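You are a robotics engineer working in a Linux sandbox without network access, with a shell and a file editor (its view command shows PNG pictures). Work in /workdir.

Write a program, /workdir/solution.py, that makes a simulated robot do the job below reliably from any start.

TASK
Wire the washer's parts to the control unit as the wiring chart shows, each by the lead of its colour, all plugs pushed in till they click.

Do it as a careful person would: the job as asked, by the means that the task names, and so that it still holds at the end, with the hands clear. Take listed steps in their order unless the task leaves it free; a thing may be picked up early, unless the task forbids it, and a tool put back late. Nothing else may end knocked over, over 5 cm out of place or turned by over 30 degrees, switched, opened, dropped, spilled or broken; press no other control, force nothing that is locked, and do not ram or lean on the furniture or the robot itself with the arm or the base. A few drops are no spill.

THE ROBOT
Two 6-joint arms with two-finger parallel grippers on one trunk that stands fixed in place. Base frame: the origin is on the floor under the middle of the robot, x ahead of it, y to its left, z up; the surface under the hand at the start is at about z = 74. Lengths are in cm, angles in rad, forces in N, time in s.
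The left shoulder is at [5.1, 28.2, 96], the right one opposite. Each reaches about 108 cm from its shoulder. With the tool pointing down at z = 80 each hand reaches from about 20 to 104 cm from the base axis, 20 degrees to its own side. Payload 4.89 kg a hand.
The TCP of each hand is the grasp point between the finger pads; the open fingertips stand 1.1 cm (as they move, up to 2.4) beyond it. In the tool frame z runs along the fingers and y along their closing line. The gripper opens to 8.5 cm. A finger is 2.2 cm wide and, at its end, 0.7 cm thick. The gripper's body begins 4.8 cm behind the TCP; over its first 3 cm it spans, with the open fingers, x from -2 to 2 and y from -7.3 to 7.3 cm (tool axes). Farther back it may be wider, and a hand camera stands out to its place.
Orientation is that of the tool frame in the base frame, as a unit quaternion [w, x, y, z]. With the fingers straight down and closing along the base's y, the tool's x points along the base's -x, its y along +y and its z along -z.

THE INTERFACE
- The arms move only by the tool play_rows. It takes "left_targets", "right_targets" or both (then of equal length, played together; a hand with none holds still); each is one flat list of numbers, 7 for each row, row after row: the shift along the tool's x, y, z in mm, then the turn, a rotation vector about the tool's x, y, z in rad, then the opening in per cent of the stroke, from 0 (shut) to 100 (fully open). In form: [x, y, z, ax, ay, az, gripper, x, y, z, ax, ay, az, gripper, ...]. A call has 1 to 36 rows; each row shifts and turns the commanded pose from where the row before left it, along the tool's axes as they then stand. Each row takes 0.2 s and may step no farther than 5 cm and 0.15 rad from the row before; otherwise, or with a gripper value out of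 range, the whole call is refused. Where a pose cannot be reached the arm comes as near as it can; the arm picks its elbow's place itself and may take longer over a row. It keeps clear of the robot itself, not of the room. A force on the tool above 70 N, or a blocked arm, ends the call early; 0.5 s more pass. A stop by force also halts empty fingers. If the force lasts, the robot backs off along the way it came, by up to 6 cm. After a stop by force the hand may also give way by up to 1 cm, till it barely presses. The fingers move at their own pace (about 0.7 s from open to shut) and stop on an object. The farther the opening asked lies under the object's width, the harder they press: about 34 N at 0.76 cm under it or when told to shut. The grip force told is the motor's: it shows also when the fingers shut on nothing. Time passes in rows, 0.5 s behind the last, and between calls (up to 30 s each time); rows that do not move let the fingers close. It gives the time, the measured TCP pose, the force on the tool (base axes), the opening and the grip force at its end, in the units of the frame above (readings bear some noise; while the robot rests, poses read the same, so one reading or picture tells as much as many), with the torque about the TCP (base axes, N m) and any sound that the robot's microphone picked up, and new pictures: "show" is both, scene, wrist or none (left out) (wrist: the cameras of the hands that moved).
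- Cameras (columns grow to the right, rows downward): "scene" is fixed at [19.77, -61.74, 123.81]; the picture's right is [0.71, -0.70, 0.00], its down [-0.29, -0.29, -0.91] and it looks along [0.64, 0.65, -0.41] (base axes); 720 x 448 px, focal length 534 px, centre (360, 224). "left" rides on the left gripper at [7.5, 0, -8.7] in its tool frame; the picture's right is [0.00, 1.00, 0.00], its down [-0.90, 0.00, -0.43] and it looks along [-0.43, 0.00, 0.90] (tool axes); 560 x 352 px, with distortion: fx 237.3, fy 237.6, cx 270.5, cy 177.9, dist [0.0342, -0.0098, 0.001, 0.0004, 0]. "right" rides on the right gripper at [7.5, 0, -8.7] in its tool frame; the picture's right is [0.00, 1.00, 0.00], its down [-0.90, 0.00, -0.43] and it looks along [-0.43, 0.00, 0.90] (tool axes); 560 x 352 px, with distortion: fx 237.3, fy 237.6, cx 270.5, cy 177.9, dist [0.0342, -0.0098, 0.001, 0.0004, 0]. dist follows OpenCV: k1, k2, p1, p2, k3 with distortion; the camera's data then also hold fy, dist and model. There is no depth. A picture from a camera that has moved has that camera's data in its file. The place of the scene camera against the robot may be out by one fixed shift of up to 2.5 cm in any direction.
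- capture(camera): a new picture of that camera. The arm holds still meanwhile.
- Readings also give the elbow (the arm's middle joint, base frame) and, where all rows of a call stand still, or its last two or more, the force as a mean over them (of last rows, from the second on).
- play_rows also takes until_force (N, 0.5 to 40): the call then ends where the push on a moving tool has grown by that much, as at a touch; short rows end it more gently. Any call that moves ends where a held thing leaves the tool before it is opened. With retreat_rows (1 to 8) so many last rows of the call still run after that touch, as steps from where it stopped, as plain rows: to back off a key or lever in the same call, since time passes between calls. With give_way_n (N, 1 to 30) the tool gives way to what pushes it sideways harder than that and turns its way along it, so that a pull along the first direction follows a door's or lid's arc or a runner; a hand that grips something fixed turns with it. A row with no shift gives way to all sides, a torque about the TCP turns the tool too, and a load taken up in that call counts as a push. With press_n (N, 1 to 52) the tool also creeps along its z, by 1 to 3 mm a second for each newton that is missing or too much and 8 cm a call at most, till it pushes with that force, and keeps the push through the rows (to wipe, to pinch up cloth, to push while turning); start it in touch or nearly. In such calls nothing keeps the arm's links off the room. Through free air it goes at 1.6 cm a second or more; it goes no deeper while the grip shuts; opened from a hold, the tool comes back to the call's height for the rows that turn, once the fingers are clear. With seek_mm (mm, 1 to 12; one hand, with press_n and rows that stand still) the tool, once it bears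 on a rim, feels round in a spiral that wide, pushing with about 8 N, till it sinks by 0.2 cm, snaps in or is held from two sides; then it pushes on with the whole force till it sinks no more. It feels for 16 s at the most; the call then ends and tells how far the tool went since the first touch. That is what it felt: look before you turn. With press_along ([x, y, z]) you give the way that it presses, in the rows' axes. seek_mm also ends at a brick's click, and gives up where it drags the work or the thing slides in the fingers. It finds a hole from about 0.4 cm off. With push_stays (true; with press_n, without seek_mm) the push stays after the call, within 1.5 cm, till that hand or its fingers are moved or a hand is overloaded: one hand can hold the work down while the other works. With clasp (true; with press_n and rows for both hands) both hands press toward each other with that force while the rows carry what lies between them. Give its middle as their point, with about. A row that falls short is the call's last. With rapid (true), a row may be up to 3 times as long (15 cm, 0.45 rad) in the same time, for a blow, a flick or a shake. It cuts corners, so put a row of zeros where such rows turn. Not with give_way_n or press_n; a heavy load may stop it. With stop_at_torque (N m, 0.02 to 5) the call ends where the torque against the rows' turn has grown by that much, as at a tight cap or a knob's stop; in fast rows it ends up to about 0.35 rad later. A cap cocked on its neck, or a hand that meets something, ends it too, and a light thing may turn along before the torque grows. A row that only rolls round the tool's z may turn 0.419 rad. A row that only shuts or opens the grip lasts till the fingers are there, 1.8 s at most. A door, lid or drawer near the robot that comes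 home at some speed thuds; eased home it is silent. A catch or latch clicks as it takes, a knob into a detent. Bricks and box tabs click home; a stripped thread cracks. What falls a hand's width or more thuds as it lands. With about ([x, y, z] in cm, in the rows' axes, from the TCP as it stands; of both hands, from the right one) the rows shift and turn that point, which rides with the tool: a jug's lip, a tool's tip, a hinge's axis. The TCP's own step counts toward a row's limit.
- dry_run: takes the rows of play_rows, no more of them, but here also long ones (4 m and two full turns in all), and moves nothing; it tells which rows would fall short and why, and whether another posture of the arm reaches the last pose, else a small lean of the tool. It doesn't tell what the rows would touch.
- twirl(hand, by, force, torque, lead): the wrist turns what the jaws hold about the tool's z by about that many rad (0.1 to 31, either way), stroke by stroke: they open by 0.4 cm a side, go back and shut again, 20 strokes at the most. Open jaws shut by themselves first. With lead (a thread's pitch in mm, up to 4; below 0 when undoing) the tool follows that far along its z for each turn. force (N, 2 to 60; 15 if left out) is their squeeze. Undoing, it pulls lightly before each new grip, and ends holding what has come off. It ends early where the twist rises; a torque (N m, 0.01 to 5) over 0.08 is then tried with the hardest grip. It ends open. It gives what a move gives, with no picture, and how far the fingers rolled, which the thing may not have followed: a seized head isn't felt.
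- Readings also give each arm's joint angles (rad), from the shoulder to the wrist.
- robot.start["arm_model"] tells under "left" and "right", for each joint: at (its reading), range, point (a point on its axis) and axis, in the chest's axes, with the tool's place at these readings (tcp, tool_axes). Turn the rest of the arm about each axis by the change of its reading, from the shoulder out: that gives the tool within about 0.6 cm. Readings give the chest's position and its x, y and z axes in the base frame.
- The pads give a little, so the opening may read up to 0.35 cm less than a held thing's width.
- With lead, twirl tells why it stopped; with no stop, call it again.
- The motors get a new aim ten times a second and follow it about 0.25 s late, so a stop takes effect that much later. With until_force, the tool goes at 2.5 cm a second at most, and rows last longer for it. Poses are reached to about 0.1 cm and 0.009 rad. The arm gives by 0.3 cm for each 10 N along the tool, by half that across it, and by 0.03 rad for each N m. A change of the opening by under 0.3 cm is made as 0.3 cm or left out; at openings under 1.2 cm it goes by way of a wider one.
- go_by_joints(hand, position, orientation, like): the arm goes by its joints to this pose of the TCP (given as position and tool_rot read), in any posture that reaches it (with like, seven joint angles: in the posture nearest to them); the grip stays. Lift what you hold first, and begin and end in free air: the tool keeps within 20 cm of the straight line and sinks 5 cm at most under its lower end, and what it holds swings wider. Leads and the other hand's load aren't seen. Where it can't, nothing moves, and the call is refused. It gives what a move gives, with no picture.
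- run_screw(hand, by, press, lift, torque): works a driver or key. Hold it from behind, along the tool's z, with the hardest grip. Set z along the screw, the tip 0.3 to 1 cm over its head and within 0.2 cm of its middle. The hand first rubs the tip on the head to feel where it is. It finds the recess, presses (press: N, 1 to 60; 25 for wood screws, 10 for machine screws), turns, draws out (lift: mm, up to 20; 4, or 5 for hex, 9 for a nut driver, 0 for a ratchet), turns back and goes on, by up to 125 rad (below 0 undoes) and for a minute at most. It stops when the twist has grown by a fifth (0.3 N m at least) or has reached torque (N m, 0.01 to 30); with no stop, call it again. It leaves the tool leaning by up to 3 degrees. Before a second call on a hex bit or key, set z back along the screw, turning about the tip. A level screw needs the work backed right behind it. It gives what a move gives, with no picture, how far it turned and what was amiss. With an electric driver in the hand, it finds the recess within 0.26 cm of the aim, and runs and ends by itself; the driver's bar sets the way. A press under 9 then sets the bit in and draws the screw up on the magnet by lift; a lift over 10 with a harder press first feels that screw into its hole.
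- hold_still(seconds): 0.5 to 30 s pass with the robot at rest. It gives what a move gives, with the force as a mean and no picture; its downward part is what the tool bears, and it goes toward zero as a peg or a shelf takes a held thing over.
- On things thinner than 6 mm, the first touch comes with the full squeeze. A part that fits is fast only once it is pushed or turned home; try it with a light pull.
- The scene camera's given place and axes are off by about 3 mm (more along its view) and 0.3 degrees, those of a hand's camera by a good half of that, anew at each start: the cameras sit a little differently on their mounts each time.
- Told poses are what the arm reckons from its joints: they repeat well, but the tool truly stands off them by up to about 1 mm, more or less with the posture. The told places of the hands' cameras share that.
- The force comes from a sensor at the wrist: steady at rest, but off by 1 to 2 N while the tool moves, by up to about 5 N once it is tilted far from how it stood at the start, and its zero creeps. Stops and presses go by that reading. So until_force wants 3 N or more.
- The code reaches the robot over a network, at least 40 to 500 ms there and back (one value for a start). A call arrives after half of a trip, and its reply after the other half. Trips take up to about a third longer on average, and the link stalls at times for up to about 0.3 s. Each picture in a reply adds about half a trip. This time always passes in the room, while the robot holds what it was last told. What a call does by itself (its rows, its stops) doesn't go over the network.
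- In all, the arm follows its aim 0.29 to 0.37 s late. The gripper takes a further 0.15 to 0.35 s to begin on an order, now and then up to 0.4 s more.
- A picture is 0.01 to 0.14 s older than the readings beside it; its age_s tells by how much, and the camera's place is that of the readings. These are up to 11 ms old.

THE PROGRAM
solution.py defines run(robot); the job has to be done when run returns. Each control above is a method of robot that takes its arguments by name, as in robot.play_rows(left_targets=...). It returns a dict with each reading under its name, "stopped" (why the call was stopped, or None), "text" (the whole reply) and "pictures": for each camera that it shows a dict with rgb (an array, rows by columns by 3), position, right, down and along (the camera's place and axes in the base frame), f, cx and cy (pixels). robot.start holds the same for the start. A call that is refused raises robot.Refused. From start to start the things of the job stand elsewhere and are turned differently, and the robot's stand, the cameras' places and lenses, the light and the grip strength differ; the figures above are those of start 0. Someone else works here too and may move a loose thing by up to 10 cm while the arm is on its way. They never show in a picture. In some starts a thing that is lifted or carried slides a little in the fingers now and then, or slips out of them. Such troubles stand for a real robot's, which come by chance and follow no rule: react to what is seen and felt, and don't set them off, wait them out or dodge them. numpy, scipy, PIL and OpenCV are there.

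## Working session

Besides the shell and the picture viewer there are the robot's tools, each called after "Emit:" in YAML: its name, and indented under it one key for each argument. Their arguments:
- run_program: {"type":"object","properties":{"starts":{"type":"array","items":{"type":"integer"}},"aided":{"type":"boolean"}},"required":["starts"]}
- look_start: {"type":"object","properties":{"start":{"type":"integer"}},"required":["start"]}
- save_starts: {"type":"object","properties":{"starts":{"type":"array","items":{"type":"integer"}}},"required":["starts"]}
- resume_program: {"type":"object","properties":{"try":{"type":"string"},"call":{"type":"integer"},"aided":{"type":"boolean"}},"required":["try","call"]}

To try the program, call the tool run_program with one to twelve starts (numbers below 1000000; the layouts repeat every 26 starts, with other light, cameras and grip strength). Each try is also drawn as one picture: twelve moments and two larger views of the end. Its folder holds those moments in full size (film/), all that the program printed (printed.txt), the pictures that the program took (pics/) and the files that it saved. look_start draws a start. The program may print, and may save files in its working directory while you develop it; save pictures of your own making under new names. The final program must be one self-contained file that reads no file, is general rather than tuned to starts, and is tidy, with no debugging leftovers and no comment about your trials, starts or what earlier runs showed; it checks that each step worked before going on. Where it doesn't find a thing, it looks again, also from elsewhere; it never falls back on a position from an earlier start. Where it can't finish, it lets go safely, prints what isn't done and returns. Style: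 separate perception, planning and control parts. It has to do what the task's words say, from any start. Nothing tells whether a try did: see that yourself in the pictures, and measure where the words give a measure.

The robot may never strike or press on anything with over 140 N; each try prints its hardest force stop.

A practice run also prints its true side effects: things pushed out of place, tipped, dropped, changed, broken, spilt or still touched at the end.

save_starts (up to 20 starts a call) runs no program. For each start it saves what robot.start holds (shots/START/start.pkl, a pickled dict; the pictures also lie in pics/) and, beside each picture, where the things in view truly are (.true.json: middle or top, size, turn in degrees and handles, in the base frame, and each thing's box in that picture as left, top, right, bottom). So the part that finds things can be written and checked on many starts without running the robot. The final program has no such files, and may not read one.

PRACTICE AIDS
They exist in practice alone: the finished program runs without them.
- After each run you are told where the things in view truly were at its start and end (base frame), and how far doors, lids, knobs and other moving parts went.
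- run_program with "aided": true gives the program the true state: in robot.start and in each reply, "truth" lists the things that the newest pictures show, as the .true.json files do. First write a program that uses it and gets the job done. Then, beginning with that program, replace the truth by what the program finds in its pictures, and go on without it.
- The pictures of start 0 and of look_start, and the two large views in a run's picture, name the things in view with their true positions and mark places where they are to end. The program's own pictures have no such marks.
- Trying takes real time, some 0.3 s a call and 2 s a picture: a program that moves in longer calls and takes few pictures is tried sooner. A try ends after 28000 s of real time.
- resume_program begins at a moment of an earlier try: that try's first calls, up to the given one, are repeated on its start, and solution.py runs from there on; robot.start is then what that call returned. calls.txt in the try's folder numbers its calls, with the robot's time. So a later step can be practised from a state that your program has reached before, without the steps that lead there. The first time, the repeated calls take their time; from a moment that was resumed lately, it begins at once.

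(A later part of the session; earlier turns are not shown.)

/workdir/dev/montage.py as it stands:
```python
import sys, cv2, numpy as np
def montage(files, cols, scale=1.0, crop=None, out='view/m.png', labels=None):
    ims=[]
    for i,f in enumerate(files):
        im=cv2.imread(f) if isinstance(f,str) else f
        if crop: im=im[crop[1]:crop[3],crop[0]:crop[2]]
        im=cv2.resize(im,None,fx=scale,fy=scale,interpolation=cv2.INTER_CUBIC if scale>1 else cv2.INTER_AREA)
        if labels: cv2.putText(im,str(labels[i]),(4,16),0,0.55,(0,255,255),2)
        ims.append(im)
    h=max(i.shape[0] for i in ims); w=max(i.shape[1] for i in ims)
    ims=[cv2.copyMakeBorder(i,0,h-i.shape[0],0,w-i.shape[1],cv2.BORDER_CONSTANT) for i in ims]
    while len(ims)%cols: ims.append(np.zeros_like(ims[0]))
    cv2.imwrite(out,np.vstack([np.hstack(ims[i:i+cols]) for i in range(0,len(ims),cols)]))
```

View /workdir/view/a.png

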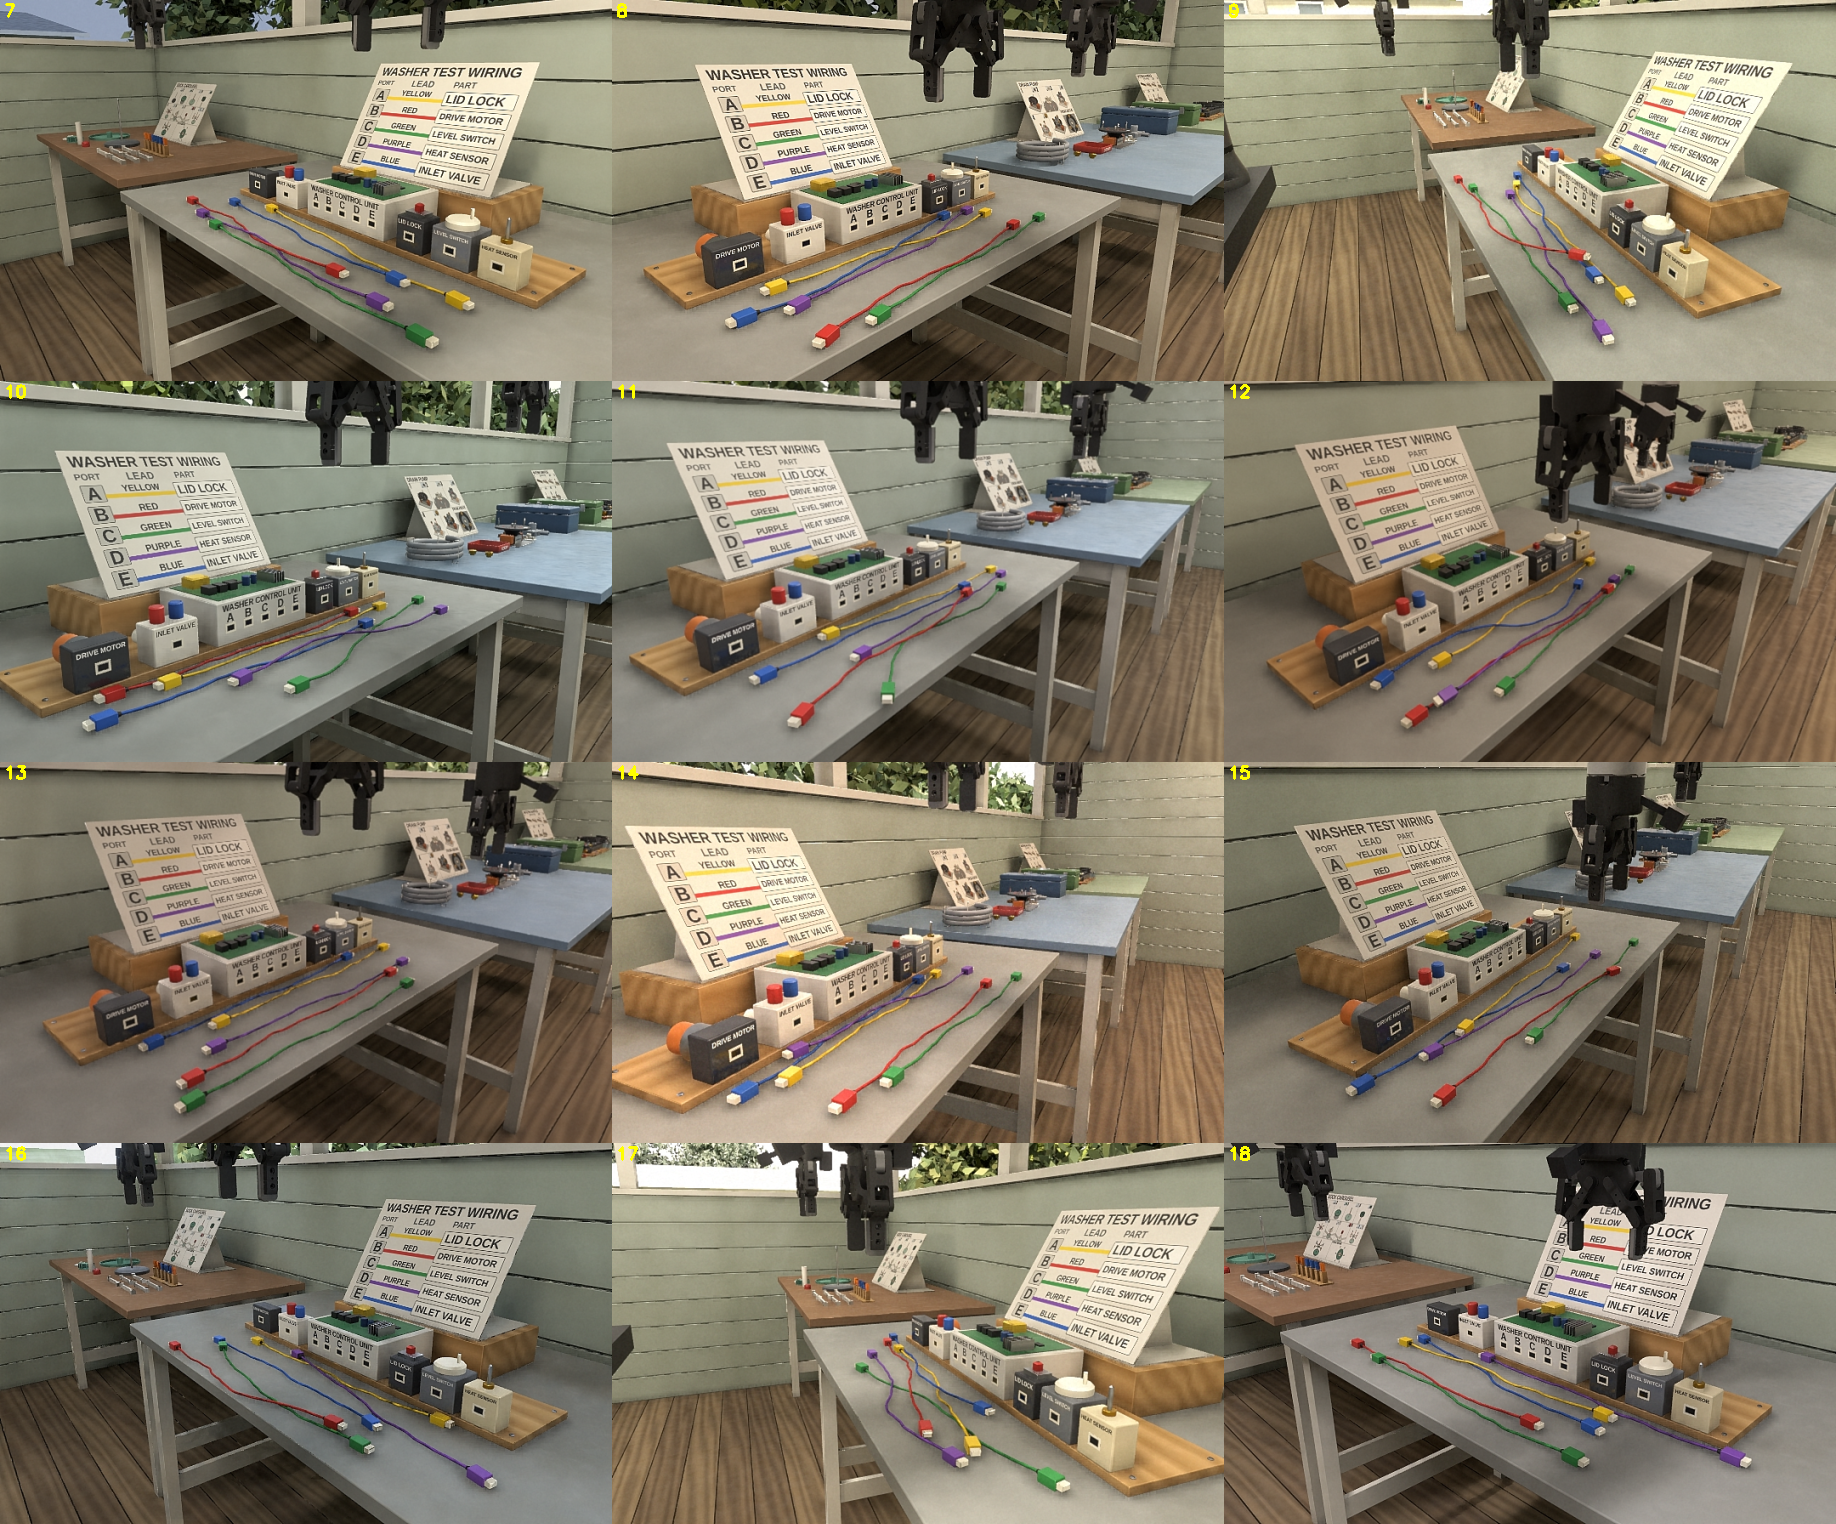

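View /workdir/view/b.png

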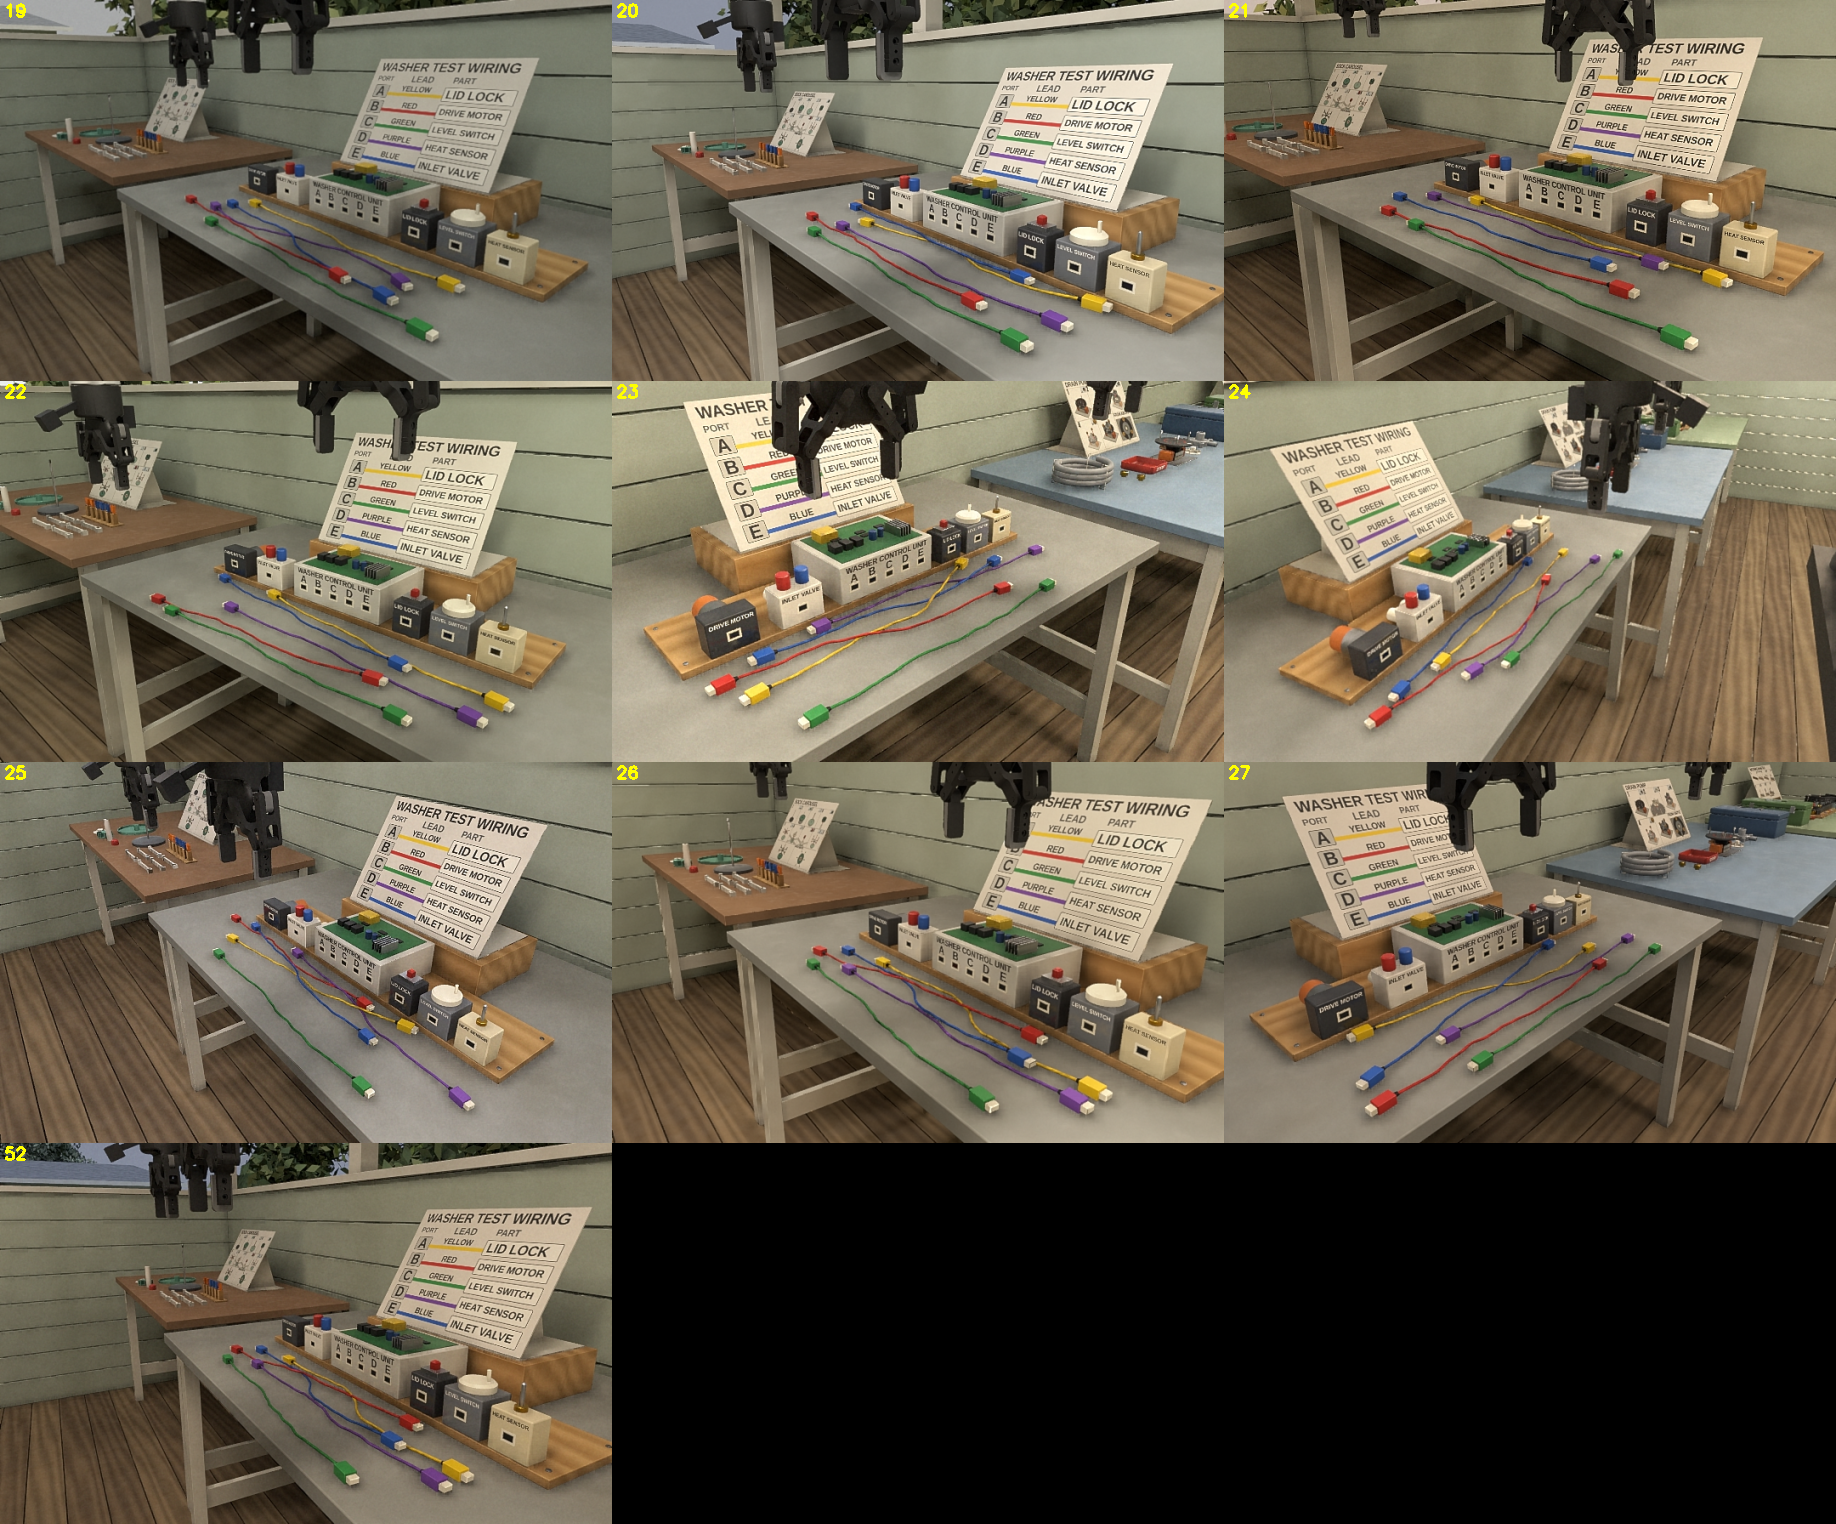

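```bash
cd /workdir; cat > dev/lib0.py <<'E'
import numpy as np, cv2, pickle, time
from scipy.spatial.transform import Rotation as Rot

def tool_rot(yaw, tilt):
    """yaw: heading of the plug's nose; tilt: fingers lean forward."""
    base=np.diag([-1.,1.,-1.])
    return Rot.from_euler('z',yaw).as_matrix()@Rot.from_euler('y',-tilt).as_matrix()@base

class Bot:
    def __init__(s,robot):
        s.r=robot; s.last=robot.start; s.grip={h:100. if robot.start[h+'_opening']>8 else 0. for h in('left','right')}; s.log=[]
    def pose(s,h):
        q=s.last[h+'_tool_rot']
        return np.array(s.last[h+'_position'],float),Rot.from_quat([q[1],q[2],q[3],q[0]]).as_matrix()
    def rows(s,h,way,step=4.,turn=.14,grip=None):
        p,R=s.pose(h); out=[]; g=s.grip[h] if grip is None else grip
        for q,Q in way:
            q=np.array(q,float)
            rv=Rot.from_matrix(R.T@Q).as_rotvec()
            n=max(1,int(np.ceil(max(np.linalg.norm(q-p)/step,np.linalg.norm(rv)/turn))))
            d=(q-p)/n
            for i in range(n):
                out.append([*(R.T@d*10),*(rv/n),g]); R=R@Rot.from_rotvec(rv/n).as_matrix()
            p=q
        s.grip[h]=g
        return out
    def play(s,rows,show='none',**kw):
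        n=max(len(v) for v in rows.values())
        for h in rows: rows[h]=rows[h]+[[0,0,0,0,0,0,s.grip[h]]]*(n-len(rows[h]))
        for i in range(0,n,36):
            a={h+'_targets':[float(x) for r in v[i:i+36] for x in r] for h,v in rows.items()}
            t=time.time()
            s.last=s.r.play_rows(**a,show=show if i+36>=n else 'none',**kw)
            s.keep()
            if s.last['stopped']: print('STOP',s.last['stopped']); break
        return s.last
    def keep(s):
        if s.last.get('pictures'): s.log.append(dict(s.last))
    def move(s,h,p,R,show='none',step=4.,grip=None,turn=.14,**kw):
        r=s.play({h:s.rows(h,[(p,R)],step,turn,grip)},show,**kw)
        q,Q=s.pose(h)
        print(h,'t',r['time'],'err',np.round(q-p,2),np.round(Rot.from_matrix(Q@R.T).as_rotvec(),3),'F',r[h+'_wrist_force'],'open',r[h+'_opening'],r[h+'_gripper_force'])
        return r
    def setgrip(s,h,g,show='none'):
        s.grip[h]=g
        return s.play({h:[[0,0,0,0,0,0,g]]},show)
    def cap(s,c):
        r=s.r.capture(camera=c); s.log.append({**s.last,**r}); return r
    def save(s):
        pickle.dump(s.log,open('log.pkl','wb'))
E
cat > dev/e1.py <<'E'
def run(robot):
    b=Bot(robot); D=np.radians
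    print([t for t in robot.start['truth']][:3] if 'truth' in robot.start else None)
    r=b.move('left',[72,22,86],tool_rot(0,D(25)),'wrist'); print(r['text'])
    b.move('left',[78,26,81],tool_rot(0,D(25)),'wrist')
    b.move('left',[78,16,81],tool_rot(0,D(25)),'wrist')
    b.move('left',[78,4,81],tool_rot(0,D(25)),'wrist')
    r=b.move('left',[78,-4,81],tool_rot(0,D(25)),'both'); print(r['text'])
    b.move('left',[70,0,95],tool_rot(0,D(35)),'wrist')
    b.move('left',[73,31,88],tool_rot(D(90),D(20)),'wrist')
    b.move('left',[73,31.2,79],tool_rot(D(99),D(20)),'wrist')
    b.move('left',[68.3,24.5,88],tool_rot(D(0),D(20)),'wrist')
    b.move('left',[68.3,24.5,79],tool_rot(D(-80),D(20)),'wrist')
    b.move('left',[60,30,100],tool_rot(D(0),D(0)))
    b.move('right',[72,-25,86],tool_rot(0,D(25)),'wrist')
    b.move('right',[78,-32,81],tool_rot(0,D(25)),'wrist')
    b.move('right',[78,-22,81],tool_rot(0,D(25)),'wrist')
    b.move('right',[78,-12,81],tool_rot(0,D(25)),'wrist')
    b.move('right',[78,0,81],tool_rot(0,D(25)),'both')
    b.move('right',[80,-5,100],tool_rot(0,D(40)),'wrist')
    b.save()
E
cat dev/lib0.py dev/e1.py > solution.py
```

```text
(no output)
```

Emit:
run_program:
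  starts: [0]
  aided: true

```text
start 0: the program ran to its end; ended at 39 s after 17 calls; force stops 0; side effects: none; picture: runs/003_start0/film.png
truly, at the start (base frame, cm): red lead middle [78.9, 3.8, 74.5]; red plug middle [73.0, 31.2, 74.8], turned 9.0 degrees; red plug middle [82.8, -24.0, 74.8], turned -178.0 degrees; blue lead middle [77.4, 0.2, 74.3]; blue plug middle [78.4, 27.9, 74.8], turned 4.0 degrees; blue plug middle [76.3, -27.5, 74.8], turned -178.0 degrees; yellow lead middle [80.1, -10.7, 74.3]; yellow plug middle [80.7, 16.9, 74.8], turned 3.0 degrees; yellow plug middle [78.4, -38.3, 74.8], turned -177.0 degrees; green lead middle [66.8, -3.6, 74.3]; green plug middle [68.3, 24.5, 74.8], turned -3.0 degrees; green plug middle [65.2, -31.6, 74.8], turned 177.0 degrees; purple lead middle [73.7, -10.5, 74.3]; purple plug middle [73.0, 17.6, 74.8], turned 1.0 degrees; purple plug middle [74.4, -38.6, 74.8], turned -179.0 degrees
truly, at the end (base frame, cm): red lead middle [78.9, 3.8, 74.5]; red plug middle [73.0, 31.2, 74.8], turned 9.0 degrees; red plug middle [82.8, -24.0, 74.8], turned -178.0 degrees; blue lead middle [77.4, 0.2, 74.3]; blue plug middle [78.4, 27.9, 74.8], turned 4.0 degrees; blue plug middle [76.3, -27.5, 74.8], turned -178.0 degrees; yellow lead middle [80.1, -10.7, 74.3]; yellow plug middle [80.7, 16.9, 74.8], turned 3.0 degrees; yellow plug middle [78.4, -38.3, 74.8], turned -177.0 degrees; green lead middle [66.8, -3.6, 74.3]; green plug middle [68.3, 24.5, 74.8], turned -3.0 degrees; green plug middle [65.2, -31.6, 74.8], turned 177.0 degrees; purple lead middle [73.7, -10.5, 74.3]; purple plug middle [73.0, 17.6, 74.8], turned 1.0 degrees; purple plug middle [74.4, -38.6, 74.8], turned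 -179.0 degrees; wiring chart middle [114.9, -5.0, 95.8], turned -90.0 degrees
 [-0.194, 0.145, 0.0, 1.447, 1.592, 1.573, -0.195]
right_elbow: [12.1, -42.51, 138.11]
left joints allow a turn about the tool's z of: [3.142, -2.967]
chest position: [-0.0, -0.0, 95.99]
chest axes: [[1.0, 0.0, -0.0001], [0.0, 1.0, 0.0], [0.0001, 0.0, 1.0]]
left t 3.7 err [ 0.11 -0.08 -0.01] [ 0.002 -0.007  0.   ] F [0.1, 1.4, 1.8] open 8.52 0.0
left t 5.4 err [-0.11 -0.02  0.01] [-0.004 -0.001  0.001] F [-0.1, 0.8, 0.8] open 8.52 0.1
left t 7.0 err [ 0.01  0.03 -0.02] [0.004 0.005 0.001] F [0.0, 1.2, 0.9] open 8.52 0.1
left t 8.7 err [-0.05 -0.01  0.09] [-0.003  0.001 -0.007] F [0.2, 1.1, 0.7] open 8.52 0.0
time: 8.7
left_position: [77.95, -4.01, 81.09]
left_tool_rot: [0.216, 0.003, 0.976, -0.002]
left_wrist_force: [0.2, 1.1, 0.7]
left_torque: [-0.16, 0.07, -0.04]
left_opening: 8.52
left_gripper_force: 0.0
left_joint angles: [0.464, 0.934, 0.0, 1.237, 2.567, 1.756, 0.421]
left_elbow: [36.21, 26.09, 121.3]
right_position: [62.86, -39.63, 113.08]
right_tool_rot: [0.0, 0.0, 1.0, -0.001]
right_wrist_force: [0.6, -0.4, -0.3]
right_torque: [0.06, 0.09, -0.01]
right_opening: 8.52
right_gripper_force: 0.0
right_joint angles: [-0.195, 0.145, 0.0, 1.447, 1.592, 1.573, -0.195]
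right_elbow: [12.1, -42.51, 138.11]
left joints allow a turn about the tool's z of: [3.491, -2.618]
chest position: [-0.01, -0.01, 95.99]
chest axes: [[1.0, -0.0001, 0.0], [0.0001, 1.0, 0.0001], [0.0, -0.0001, 1.0]]
left t 11.0 err [-0.02 -0.01 -0.07] [ 0.001 -0.003 -0.002] F [0.5, 1.0, 1.3] open 8.52 0.1
left t 14.4 err [-0.12  0.07  0.02] [ 0.003 -0.001  0.007] F [-0.4, -1.5, 0.4] open 8.52 0.1
left t 16.1 err [-0.03 -0.07 -0.09] [-0.001 -0.001 -0.004] F [0.2, -0.9, 0.9] open 8.52 0.1
left t 19.8 err [0.01 0.   0.07] [-0.004  0.005  0.001] F [-0.6, 0.3, 0.6] open 8.52 0.1
left t 22.9 err [ 0.03 -0.03  0.04] [ 0.003 -0.005 -0.001] F [-0.6, 0.9, 0.8] open 8.52 0.1
left t 26.2 err [-0.06  0.06  0.02] [-0.002  0.004  0.006] F [-0.5, 0.3, 0.4] open 8.52 0.1
right t 28.9 err [0.03 0.02 0.  ] [ 0.001 -0.001 -0.004] F [-0.8, 0.3, 1.3] open 8.52 0.1
right t 30.6 err [ 0.03 -0.02  0.02] [0.001 0.001 0.006] F [-1.2, 0.7, 1.6] open 8.52 0.1
right t 32.3 err [-0.03  0.01 -0.07] [-0.002 -0.001 -0.002] F [-1.4, 0.6, 0.4] open 8.52 0.0
right t 34.0 err [ 0.01 -0.02  0.03] [-0.003  0.001 -0.003] F [-1.3, 0.8, 0.8] open 8.52 0.2
right t 35.9 err [-0.08 -0.04  0.03] [-0.001 -0.001  0.004] F [-1.5, 0.3, 0.9] open 8.52 0.0
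right t 38.3 err [ 0.08 -0.1   0.01] [0.005 0.004 0.004] F [-2.0, 1.0, 0.8] open 8.52 0.0
```

```bash
cd /workdir; ls -R runs/003_start0; cat runs/003_start0/calls.txt | cut -c1-200 | head -5; head -c 1500 runs/003_start0/printed.txt | tail -c 700; python3 -c "
import sys,glob; sys.path.insert(0,'dev')
from montage import *
F=sorted(glob.glob('runs/003_start0/pics/*left.png'))[1:]+sorted(glob.glob('runs/003_start0/pics/*right.png'))[1:]
print(F)
montage(F,3,1,out='view/a.png',labels=[f[-13:] for f in F])
"
```

```text
runs/003_start0:
calls.txt
film
film.png
log.pkl
pics
printed.txt
solution.py

runs/003_start0/film:
00_0s.png
01_5s.png
02_5s.png
03_9s.png
04_14s.png
05_20s.png
06_20s.png
07_26s.png
08_32s.png
09_36s.png
10_36s.png
11_39s.png

runs/003_start0/pics:
000_left.json
000_left.png
000_right.json
000_right.png
000_scene.json
000_scene.png
001_left.json
001_left.png
002_left.json
002_left.png
003_left.json
003_left.png
005_left.json
005_left.png
006_left.json
006_left.png
006_scene.json
006_scene.png
007_left.json
007_left.png
008_left.json
008_left.png
010_left.json
010_left.png
011_left.json
011_left.png
013_left.json
013_left.png
016_right.json
016_right.png
017_right.json
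017_right.png
018_right.json
018_right.png
020_right.json
020_right.png
021_right.json
021_right.png
021_scene.json
021_scene.png
022_right.json
022_right.png
1 2.0 s play_rows
2 3.7 s play_rows
3 5.4 s play_rows
4 7.0 s play_rows
5 8.7 s play_rows
1, 38.8, 132.41]
right_position: [62.87, -39.6, 113.08]
right_tool_rot: [0.0, 0.0, 1.0, -0.001]
right_wrist_force: [0.1, -0.2, -0.2]
right_torque: [0.03, 0.0, -0.01]
right_opening: 8.52
right_gripper_force: 0.1
right_joint angles: [-0.194, 0.145, 0.0, 1.447, 1.592, 1.573, -0.195]
right_elbow: [12.1, -42.51, 138.11]
left joints allow a turn about the tool's z of: [3.142, -2.967]
chest position: [-0.0, -0.0, 95.99]
chest axes: [[1.0, 0.0, -0.0001], [0.0, 1.0, 0.0], [0.0001, 0.0, 1.0]]
left t 3.7 err [ 0.11 -0.08 -0.01] [ 0.002 -0.007  0.   ] F [0.1, 1.4, 1.8] open 8.52 0.0
left t 5.4 err [-0.11 -0.02  0.01] [-0.004 -0.001  0.001] F [-0.1, 0.8, 0.8] open 8.52 0.1
left t 7.0 err [ 0.01  0.03 -0.['runs/003_start0/pics/001_left.png', 'runs/003_start0/pics/002_left.png', 'runs/003_start0/pics/003_left.png', 'runs/003_start0/pics/005_left.png', 'runs/003_start0/pics/006_left.png', 'runs/003_start0/pics/007_left.png', 'runs/003_start0/pics/008_left.png', 'runs/003_start0/pics/010_left.png', 'runs/003_start0/pics/011_left.png', 'runs/003_start0/pics/013_left.png', 'runs/003_start0/pics/016_right.png', 'runs/003_start0/pics/017_right.png', 'runs/003_start0/pics/018_right.png', 'runs/003_start0/pics/020_right.png', 'runs/003_start0/pics/021_right.png', 'runs/003_start0/pics/022_right.png']
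```

View /workdir/view/a.png

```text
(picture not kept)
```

```bash
cd /workdir; cat > dev/geo.py <<'E'
import numpy as np, cv2, pickle
from scipy.spatial.transform import Rotation as Rot
class Cam:
    def __init__(s,p):
        s.rgb=p['rgb']; s.p=np.array(p['position'],float)
        M=np.array([p['right'],p['down'],p['along']],float); u,_,v=np.linalg.svd(M); s.R=u@v
        s.K=np.array([[p['f'],0,p['cx']],[0,p.get('fy',p['f']),p['cy']],[0,0,1.]]); s.d=np.array(p.get('dist',np.zeros(5)),float)
    def proj(s,X):
        X=np.asarray(X,float); c=(X-s.p)@s.R.T; x=c[...,0]/c[...,2]; y=c[...,1]/c[...,2]
        k1,k2,p1,p2,k3=s.d; r=x*x+y*y; g=1+r*(k1+r*(k2+r*k3))
        u=x*g+2*p1*x*y+p2*(r+2*x*x); v=y*g+p1*(r+2*y*y)+2*p2*x*y
        return np.stack([u*s.K[0,0]+s.K[0,2],v*s.K[1,1]+s.K[1,2]],-1)
    def ray(s,uv):
        n=cv2.undistortPoints(np.array(uv,float).reshape(-1,1,2),s.K,s.d).reshape(-1,2)
        d=np.c_[n,np.ones(len(n))]@s.R; return d/np.linalg.norm(d,axis=1)[:,None]
    def warp(s,o,u,v,w,h,res):
        a,b=np.meshgrid(np.arange(w)*res,np.arange(h)*res)
        X=np.array(o,float)+a[...,None]*np.array(u,float)+b[...,None]*np.array(v,float)
        m=s.proj(X).astype(np.float32)
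        return cv2.remap(s.rgb,m[...,0],m[...,1],cv2.INTER_CUBIC)
def tri(cams,uvs):
    A=np.zeros((3,3)); b=np.zeros(3)
    for c,uv in zip(cams,uvs):
        d=c.ray(uv)[0]; P=np.eye(3)-np.outer(d,d); A+=P; b+=P@c.p
    X=np.linalg.solve(A,b); return X,[np.round(c.proj(X)-uv,2) for c,uv in zip(cams,uvs)]
E
python3 - <<'E'
import sys; sys.path.insert(0,'dev')
from geo import *
from montage import *
L=pickle.load(open('runs/003_start0/log.pkl','rb'))
C=[Cam(list(v for k,v in l['pictures'].items() if k!='scene')[0]) for l in L]
print(tri([C[0],C[1],C[8]],[(315,235),(285,257),(290,248)]))
print(tri([C[0],C[2],C[4]],[(202,235),(251,259),(513,260)]))
print(tri([C[3],C[4]],[(208,259),(314,259)]))
print(tri([C[10],C[12]],[(293,233),(264,256)]))
print(tri([C[10],C[11]],[(218,233),(283,255)]))
for i in (1,3,10,12):
    l=L[i]; h='left' if i<10 else 'right'; q=l[h+'_tool_rot']; R=Rot.from_quat([*q[1:],q[0]]).as_matrix()
    print((C[i].p-l[h+'_position'])@R, np.round(C[i].R@R,4))
ims=[C[1].rgb[215:315,225:345],C[2].rgb[215:315,190:310],C[3].rgb[215:315,175:295],C[12].rgb[215:315,205:325],C[9].rgb[0:140,360:500][::1],C[9].rgb[135:235,210:350]]
montage([cv2.resize(i[...,::-1],None,fx=4,fy=4,interpolation=cv2.INTER_CUBIC) for i in ims],3,1,out='view/a.png')
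E
```

```text
(array([86.35921635, 27.04614191, 78.50556104]), [array([-0.13,  0.51]), array([-0.24, -0.06]), array([ 0.27, -0.42])])
(array([85.95435387, 14.40958689, 78.6807925 ]), [array([0.01, 0.41]), array([-0.1 , -0.37]), array([ 0.05, -0.23])])
(array([85.62995896, -0.74613164, 78.82873429]), [array([-0.08,  0.87]), array([-0.04, -0.87])])
(array([ 86.32785569, -22.5124611 ,  78.38932177]), [array([-0.33, -0.43]), array([0.43, 0.63])])
(array([ 86.30032895, -30.97727064,  78.39561502]), [array([ 0.09, -0.24]), array([-0.1 ,  0.34])])
[ 7.48919259  0.01364003 -8.68267288] [[-7.000e-04  1.000e+00  1.600e-03]
 [-9.027e-01  0.000e+00 -4.303e-01]
 [-4.303e-01 -1.800e-03  9.027e-01]]
[ 7.4901459   0.02756873 -8.69732455] [[ 0.000e+00  1.000e+00  1.800e-03]
 [-9.030e-01  8.000e-04 -4.296e-01]
 [-4.296e-01 -1.600e-03  9.030e-01]]
[ 7.51210303  0.01304897 -8.76918684] [[-3.000e-04  1.000e+00  4.000e-04]
 [-9.026e-01 -0.000e+00 -4.305e-01]
 [-4.305e-01 -5.000e-04  9.026e-01]]
[ 7.48969343  0.02769514 -8.76984751] [[-1.400e-03  1.000e+00  1.200e-03]
 [-9.027e-01 -7.000e-04 -4.303e-01]
 [-4.303e-01 -1.700e-03  9.027e-01]]
```

View /workdir/view/a.png

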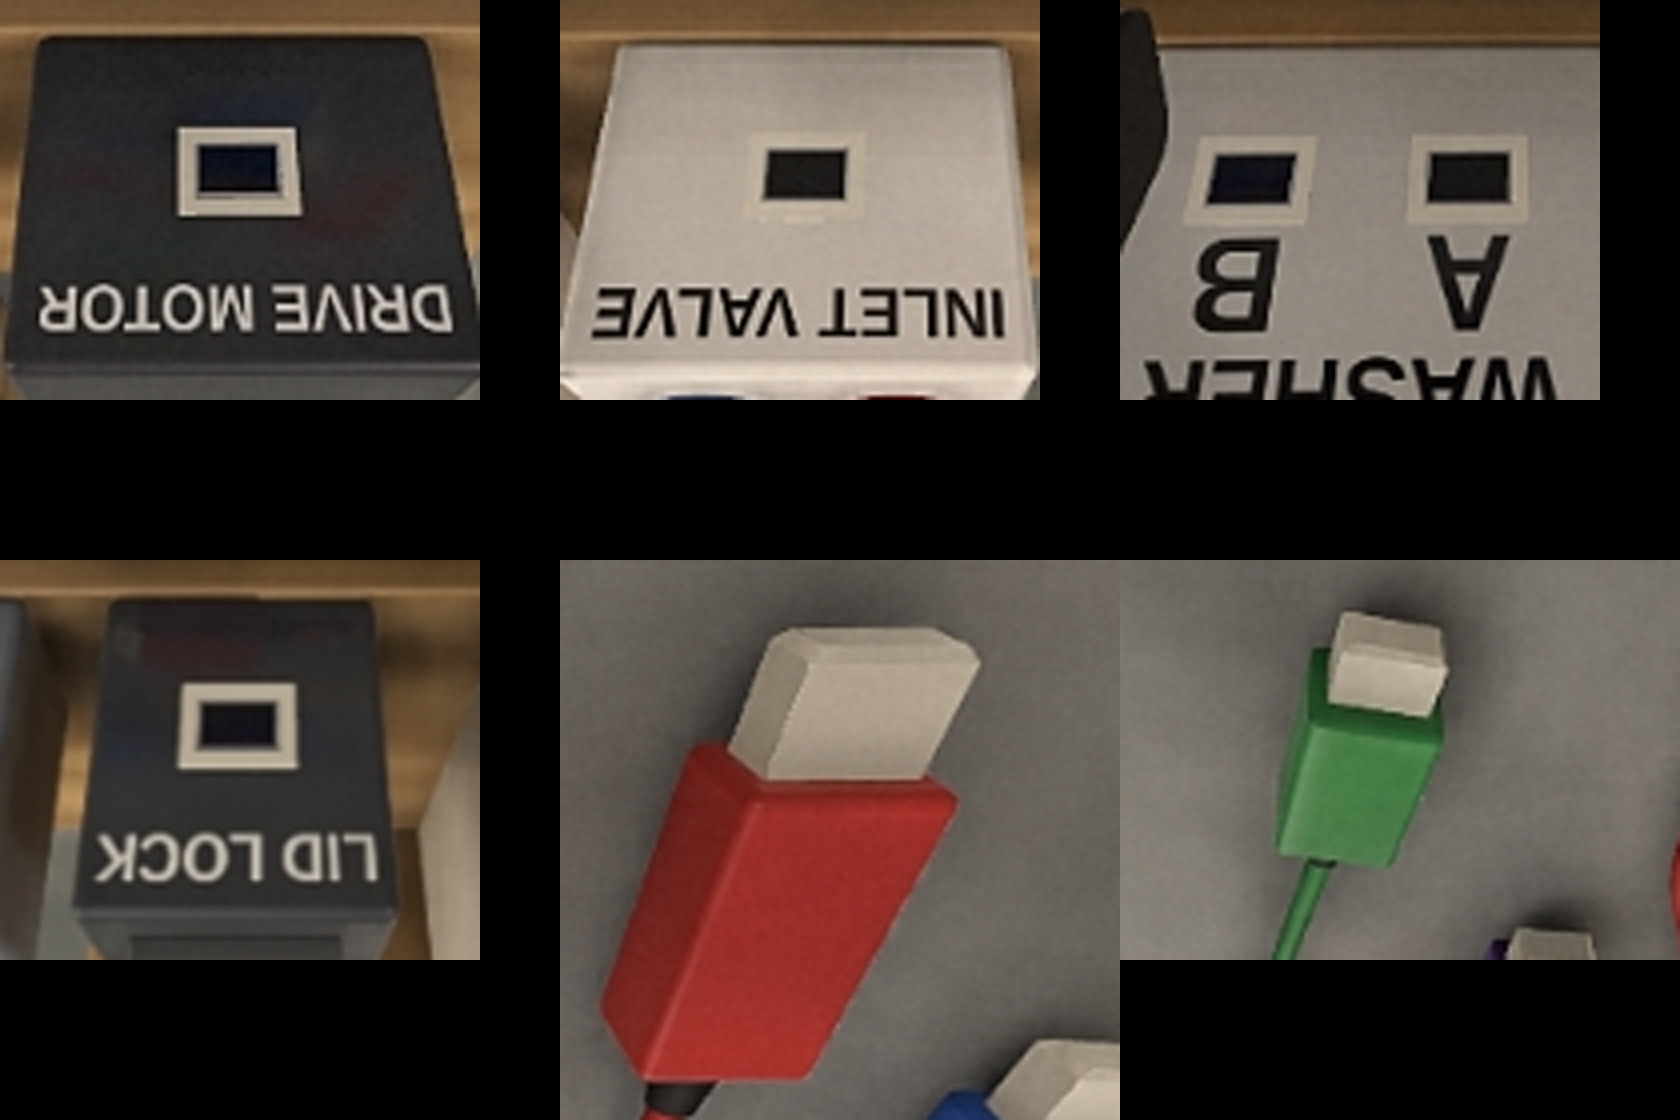

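```bash
cd /workdir; python3 - <<'E'
import sys; sys.path.insert(0,'dev')
from geo import *
from montage import *
L=pickle.load(open('runs/003_start0/log.pkl','rb'))
C=[Cam(list(v for k,v in l['pictures'].items() if k!='scene')[0]) for l in L]
res=0.05
rows=[]
for i,y0 in ((5,38),(15,38)):
    im=C[i].warp([86.3,y0,86],[0,-1,0],[0,0,-1],1700,260,res)[...,::-1].copy()
    for y in range(-45,40,5):
        u=int((y0-y)/res); cv2.line(im,(u,0),(u,10),(0,255,255)); cv2.putText(im,str(y),(u+2,20),0,.4,(0,255,255))
    for z in range(74,86):
        v=int((86-z)/res); cv2.line(im,(0,v),(10,v),(0,255,255)); cv2.putText(im,str(z),(12,v+4),0,.4,(0,255,255))
    rows.append(im)
# close ones at 0.01 cm
ims=[]
for i,y in ((1,27.05),(2,14.4),(3,-0.75),(12,-22.5)):
    im=C[i].warp([86.3,y+2.1,80.2],[0,-1,0],[0,0,-1],425,340,0.01)[...,::-1].copy()
    for k in range(0,425,10): cv2.line(im,(k,0),(k,4 if k%50 else 10),(0,255,255)); cv2.line(im,(0,k),(4 if k%50 else 10,k),(0,255,255))
    ims.append(im)
rows.append(np.hstack(ims))
ims=[]
for i,(x,y) in ((1,(78.4,27.9)),(2,(73,17.6)),(7,(73,31.2)),(9,(73,31.2))):
    im=C[i].warp([x+1.7,y+2.4,75.6],[0,-1,0],[-1,0,0],425,280,0.0125)[...,::-1].copy()
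    for k in range(0,425,8): cv2.line(im,(k,0),(k,4 if k%40 else 10),(0,255,255)); cv2.line(im,(0,k),(4 if k%40 else 10,k),(0,255,255))
    ims.append(im)
rows.append(np.hstack(ims))
cv2.imwrite('view/a.png',np.vstack(rows))
E
```

```text
(no output)
```

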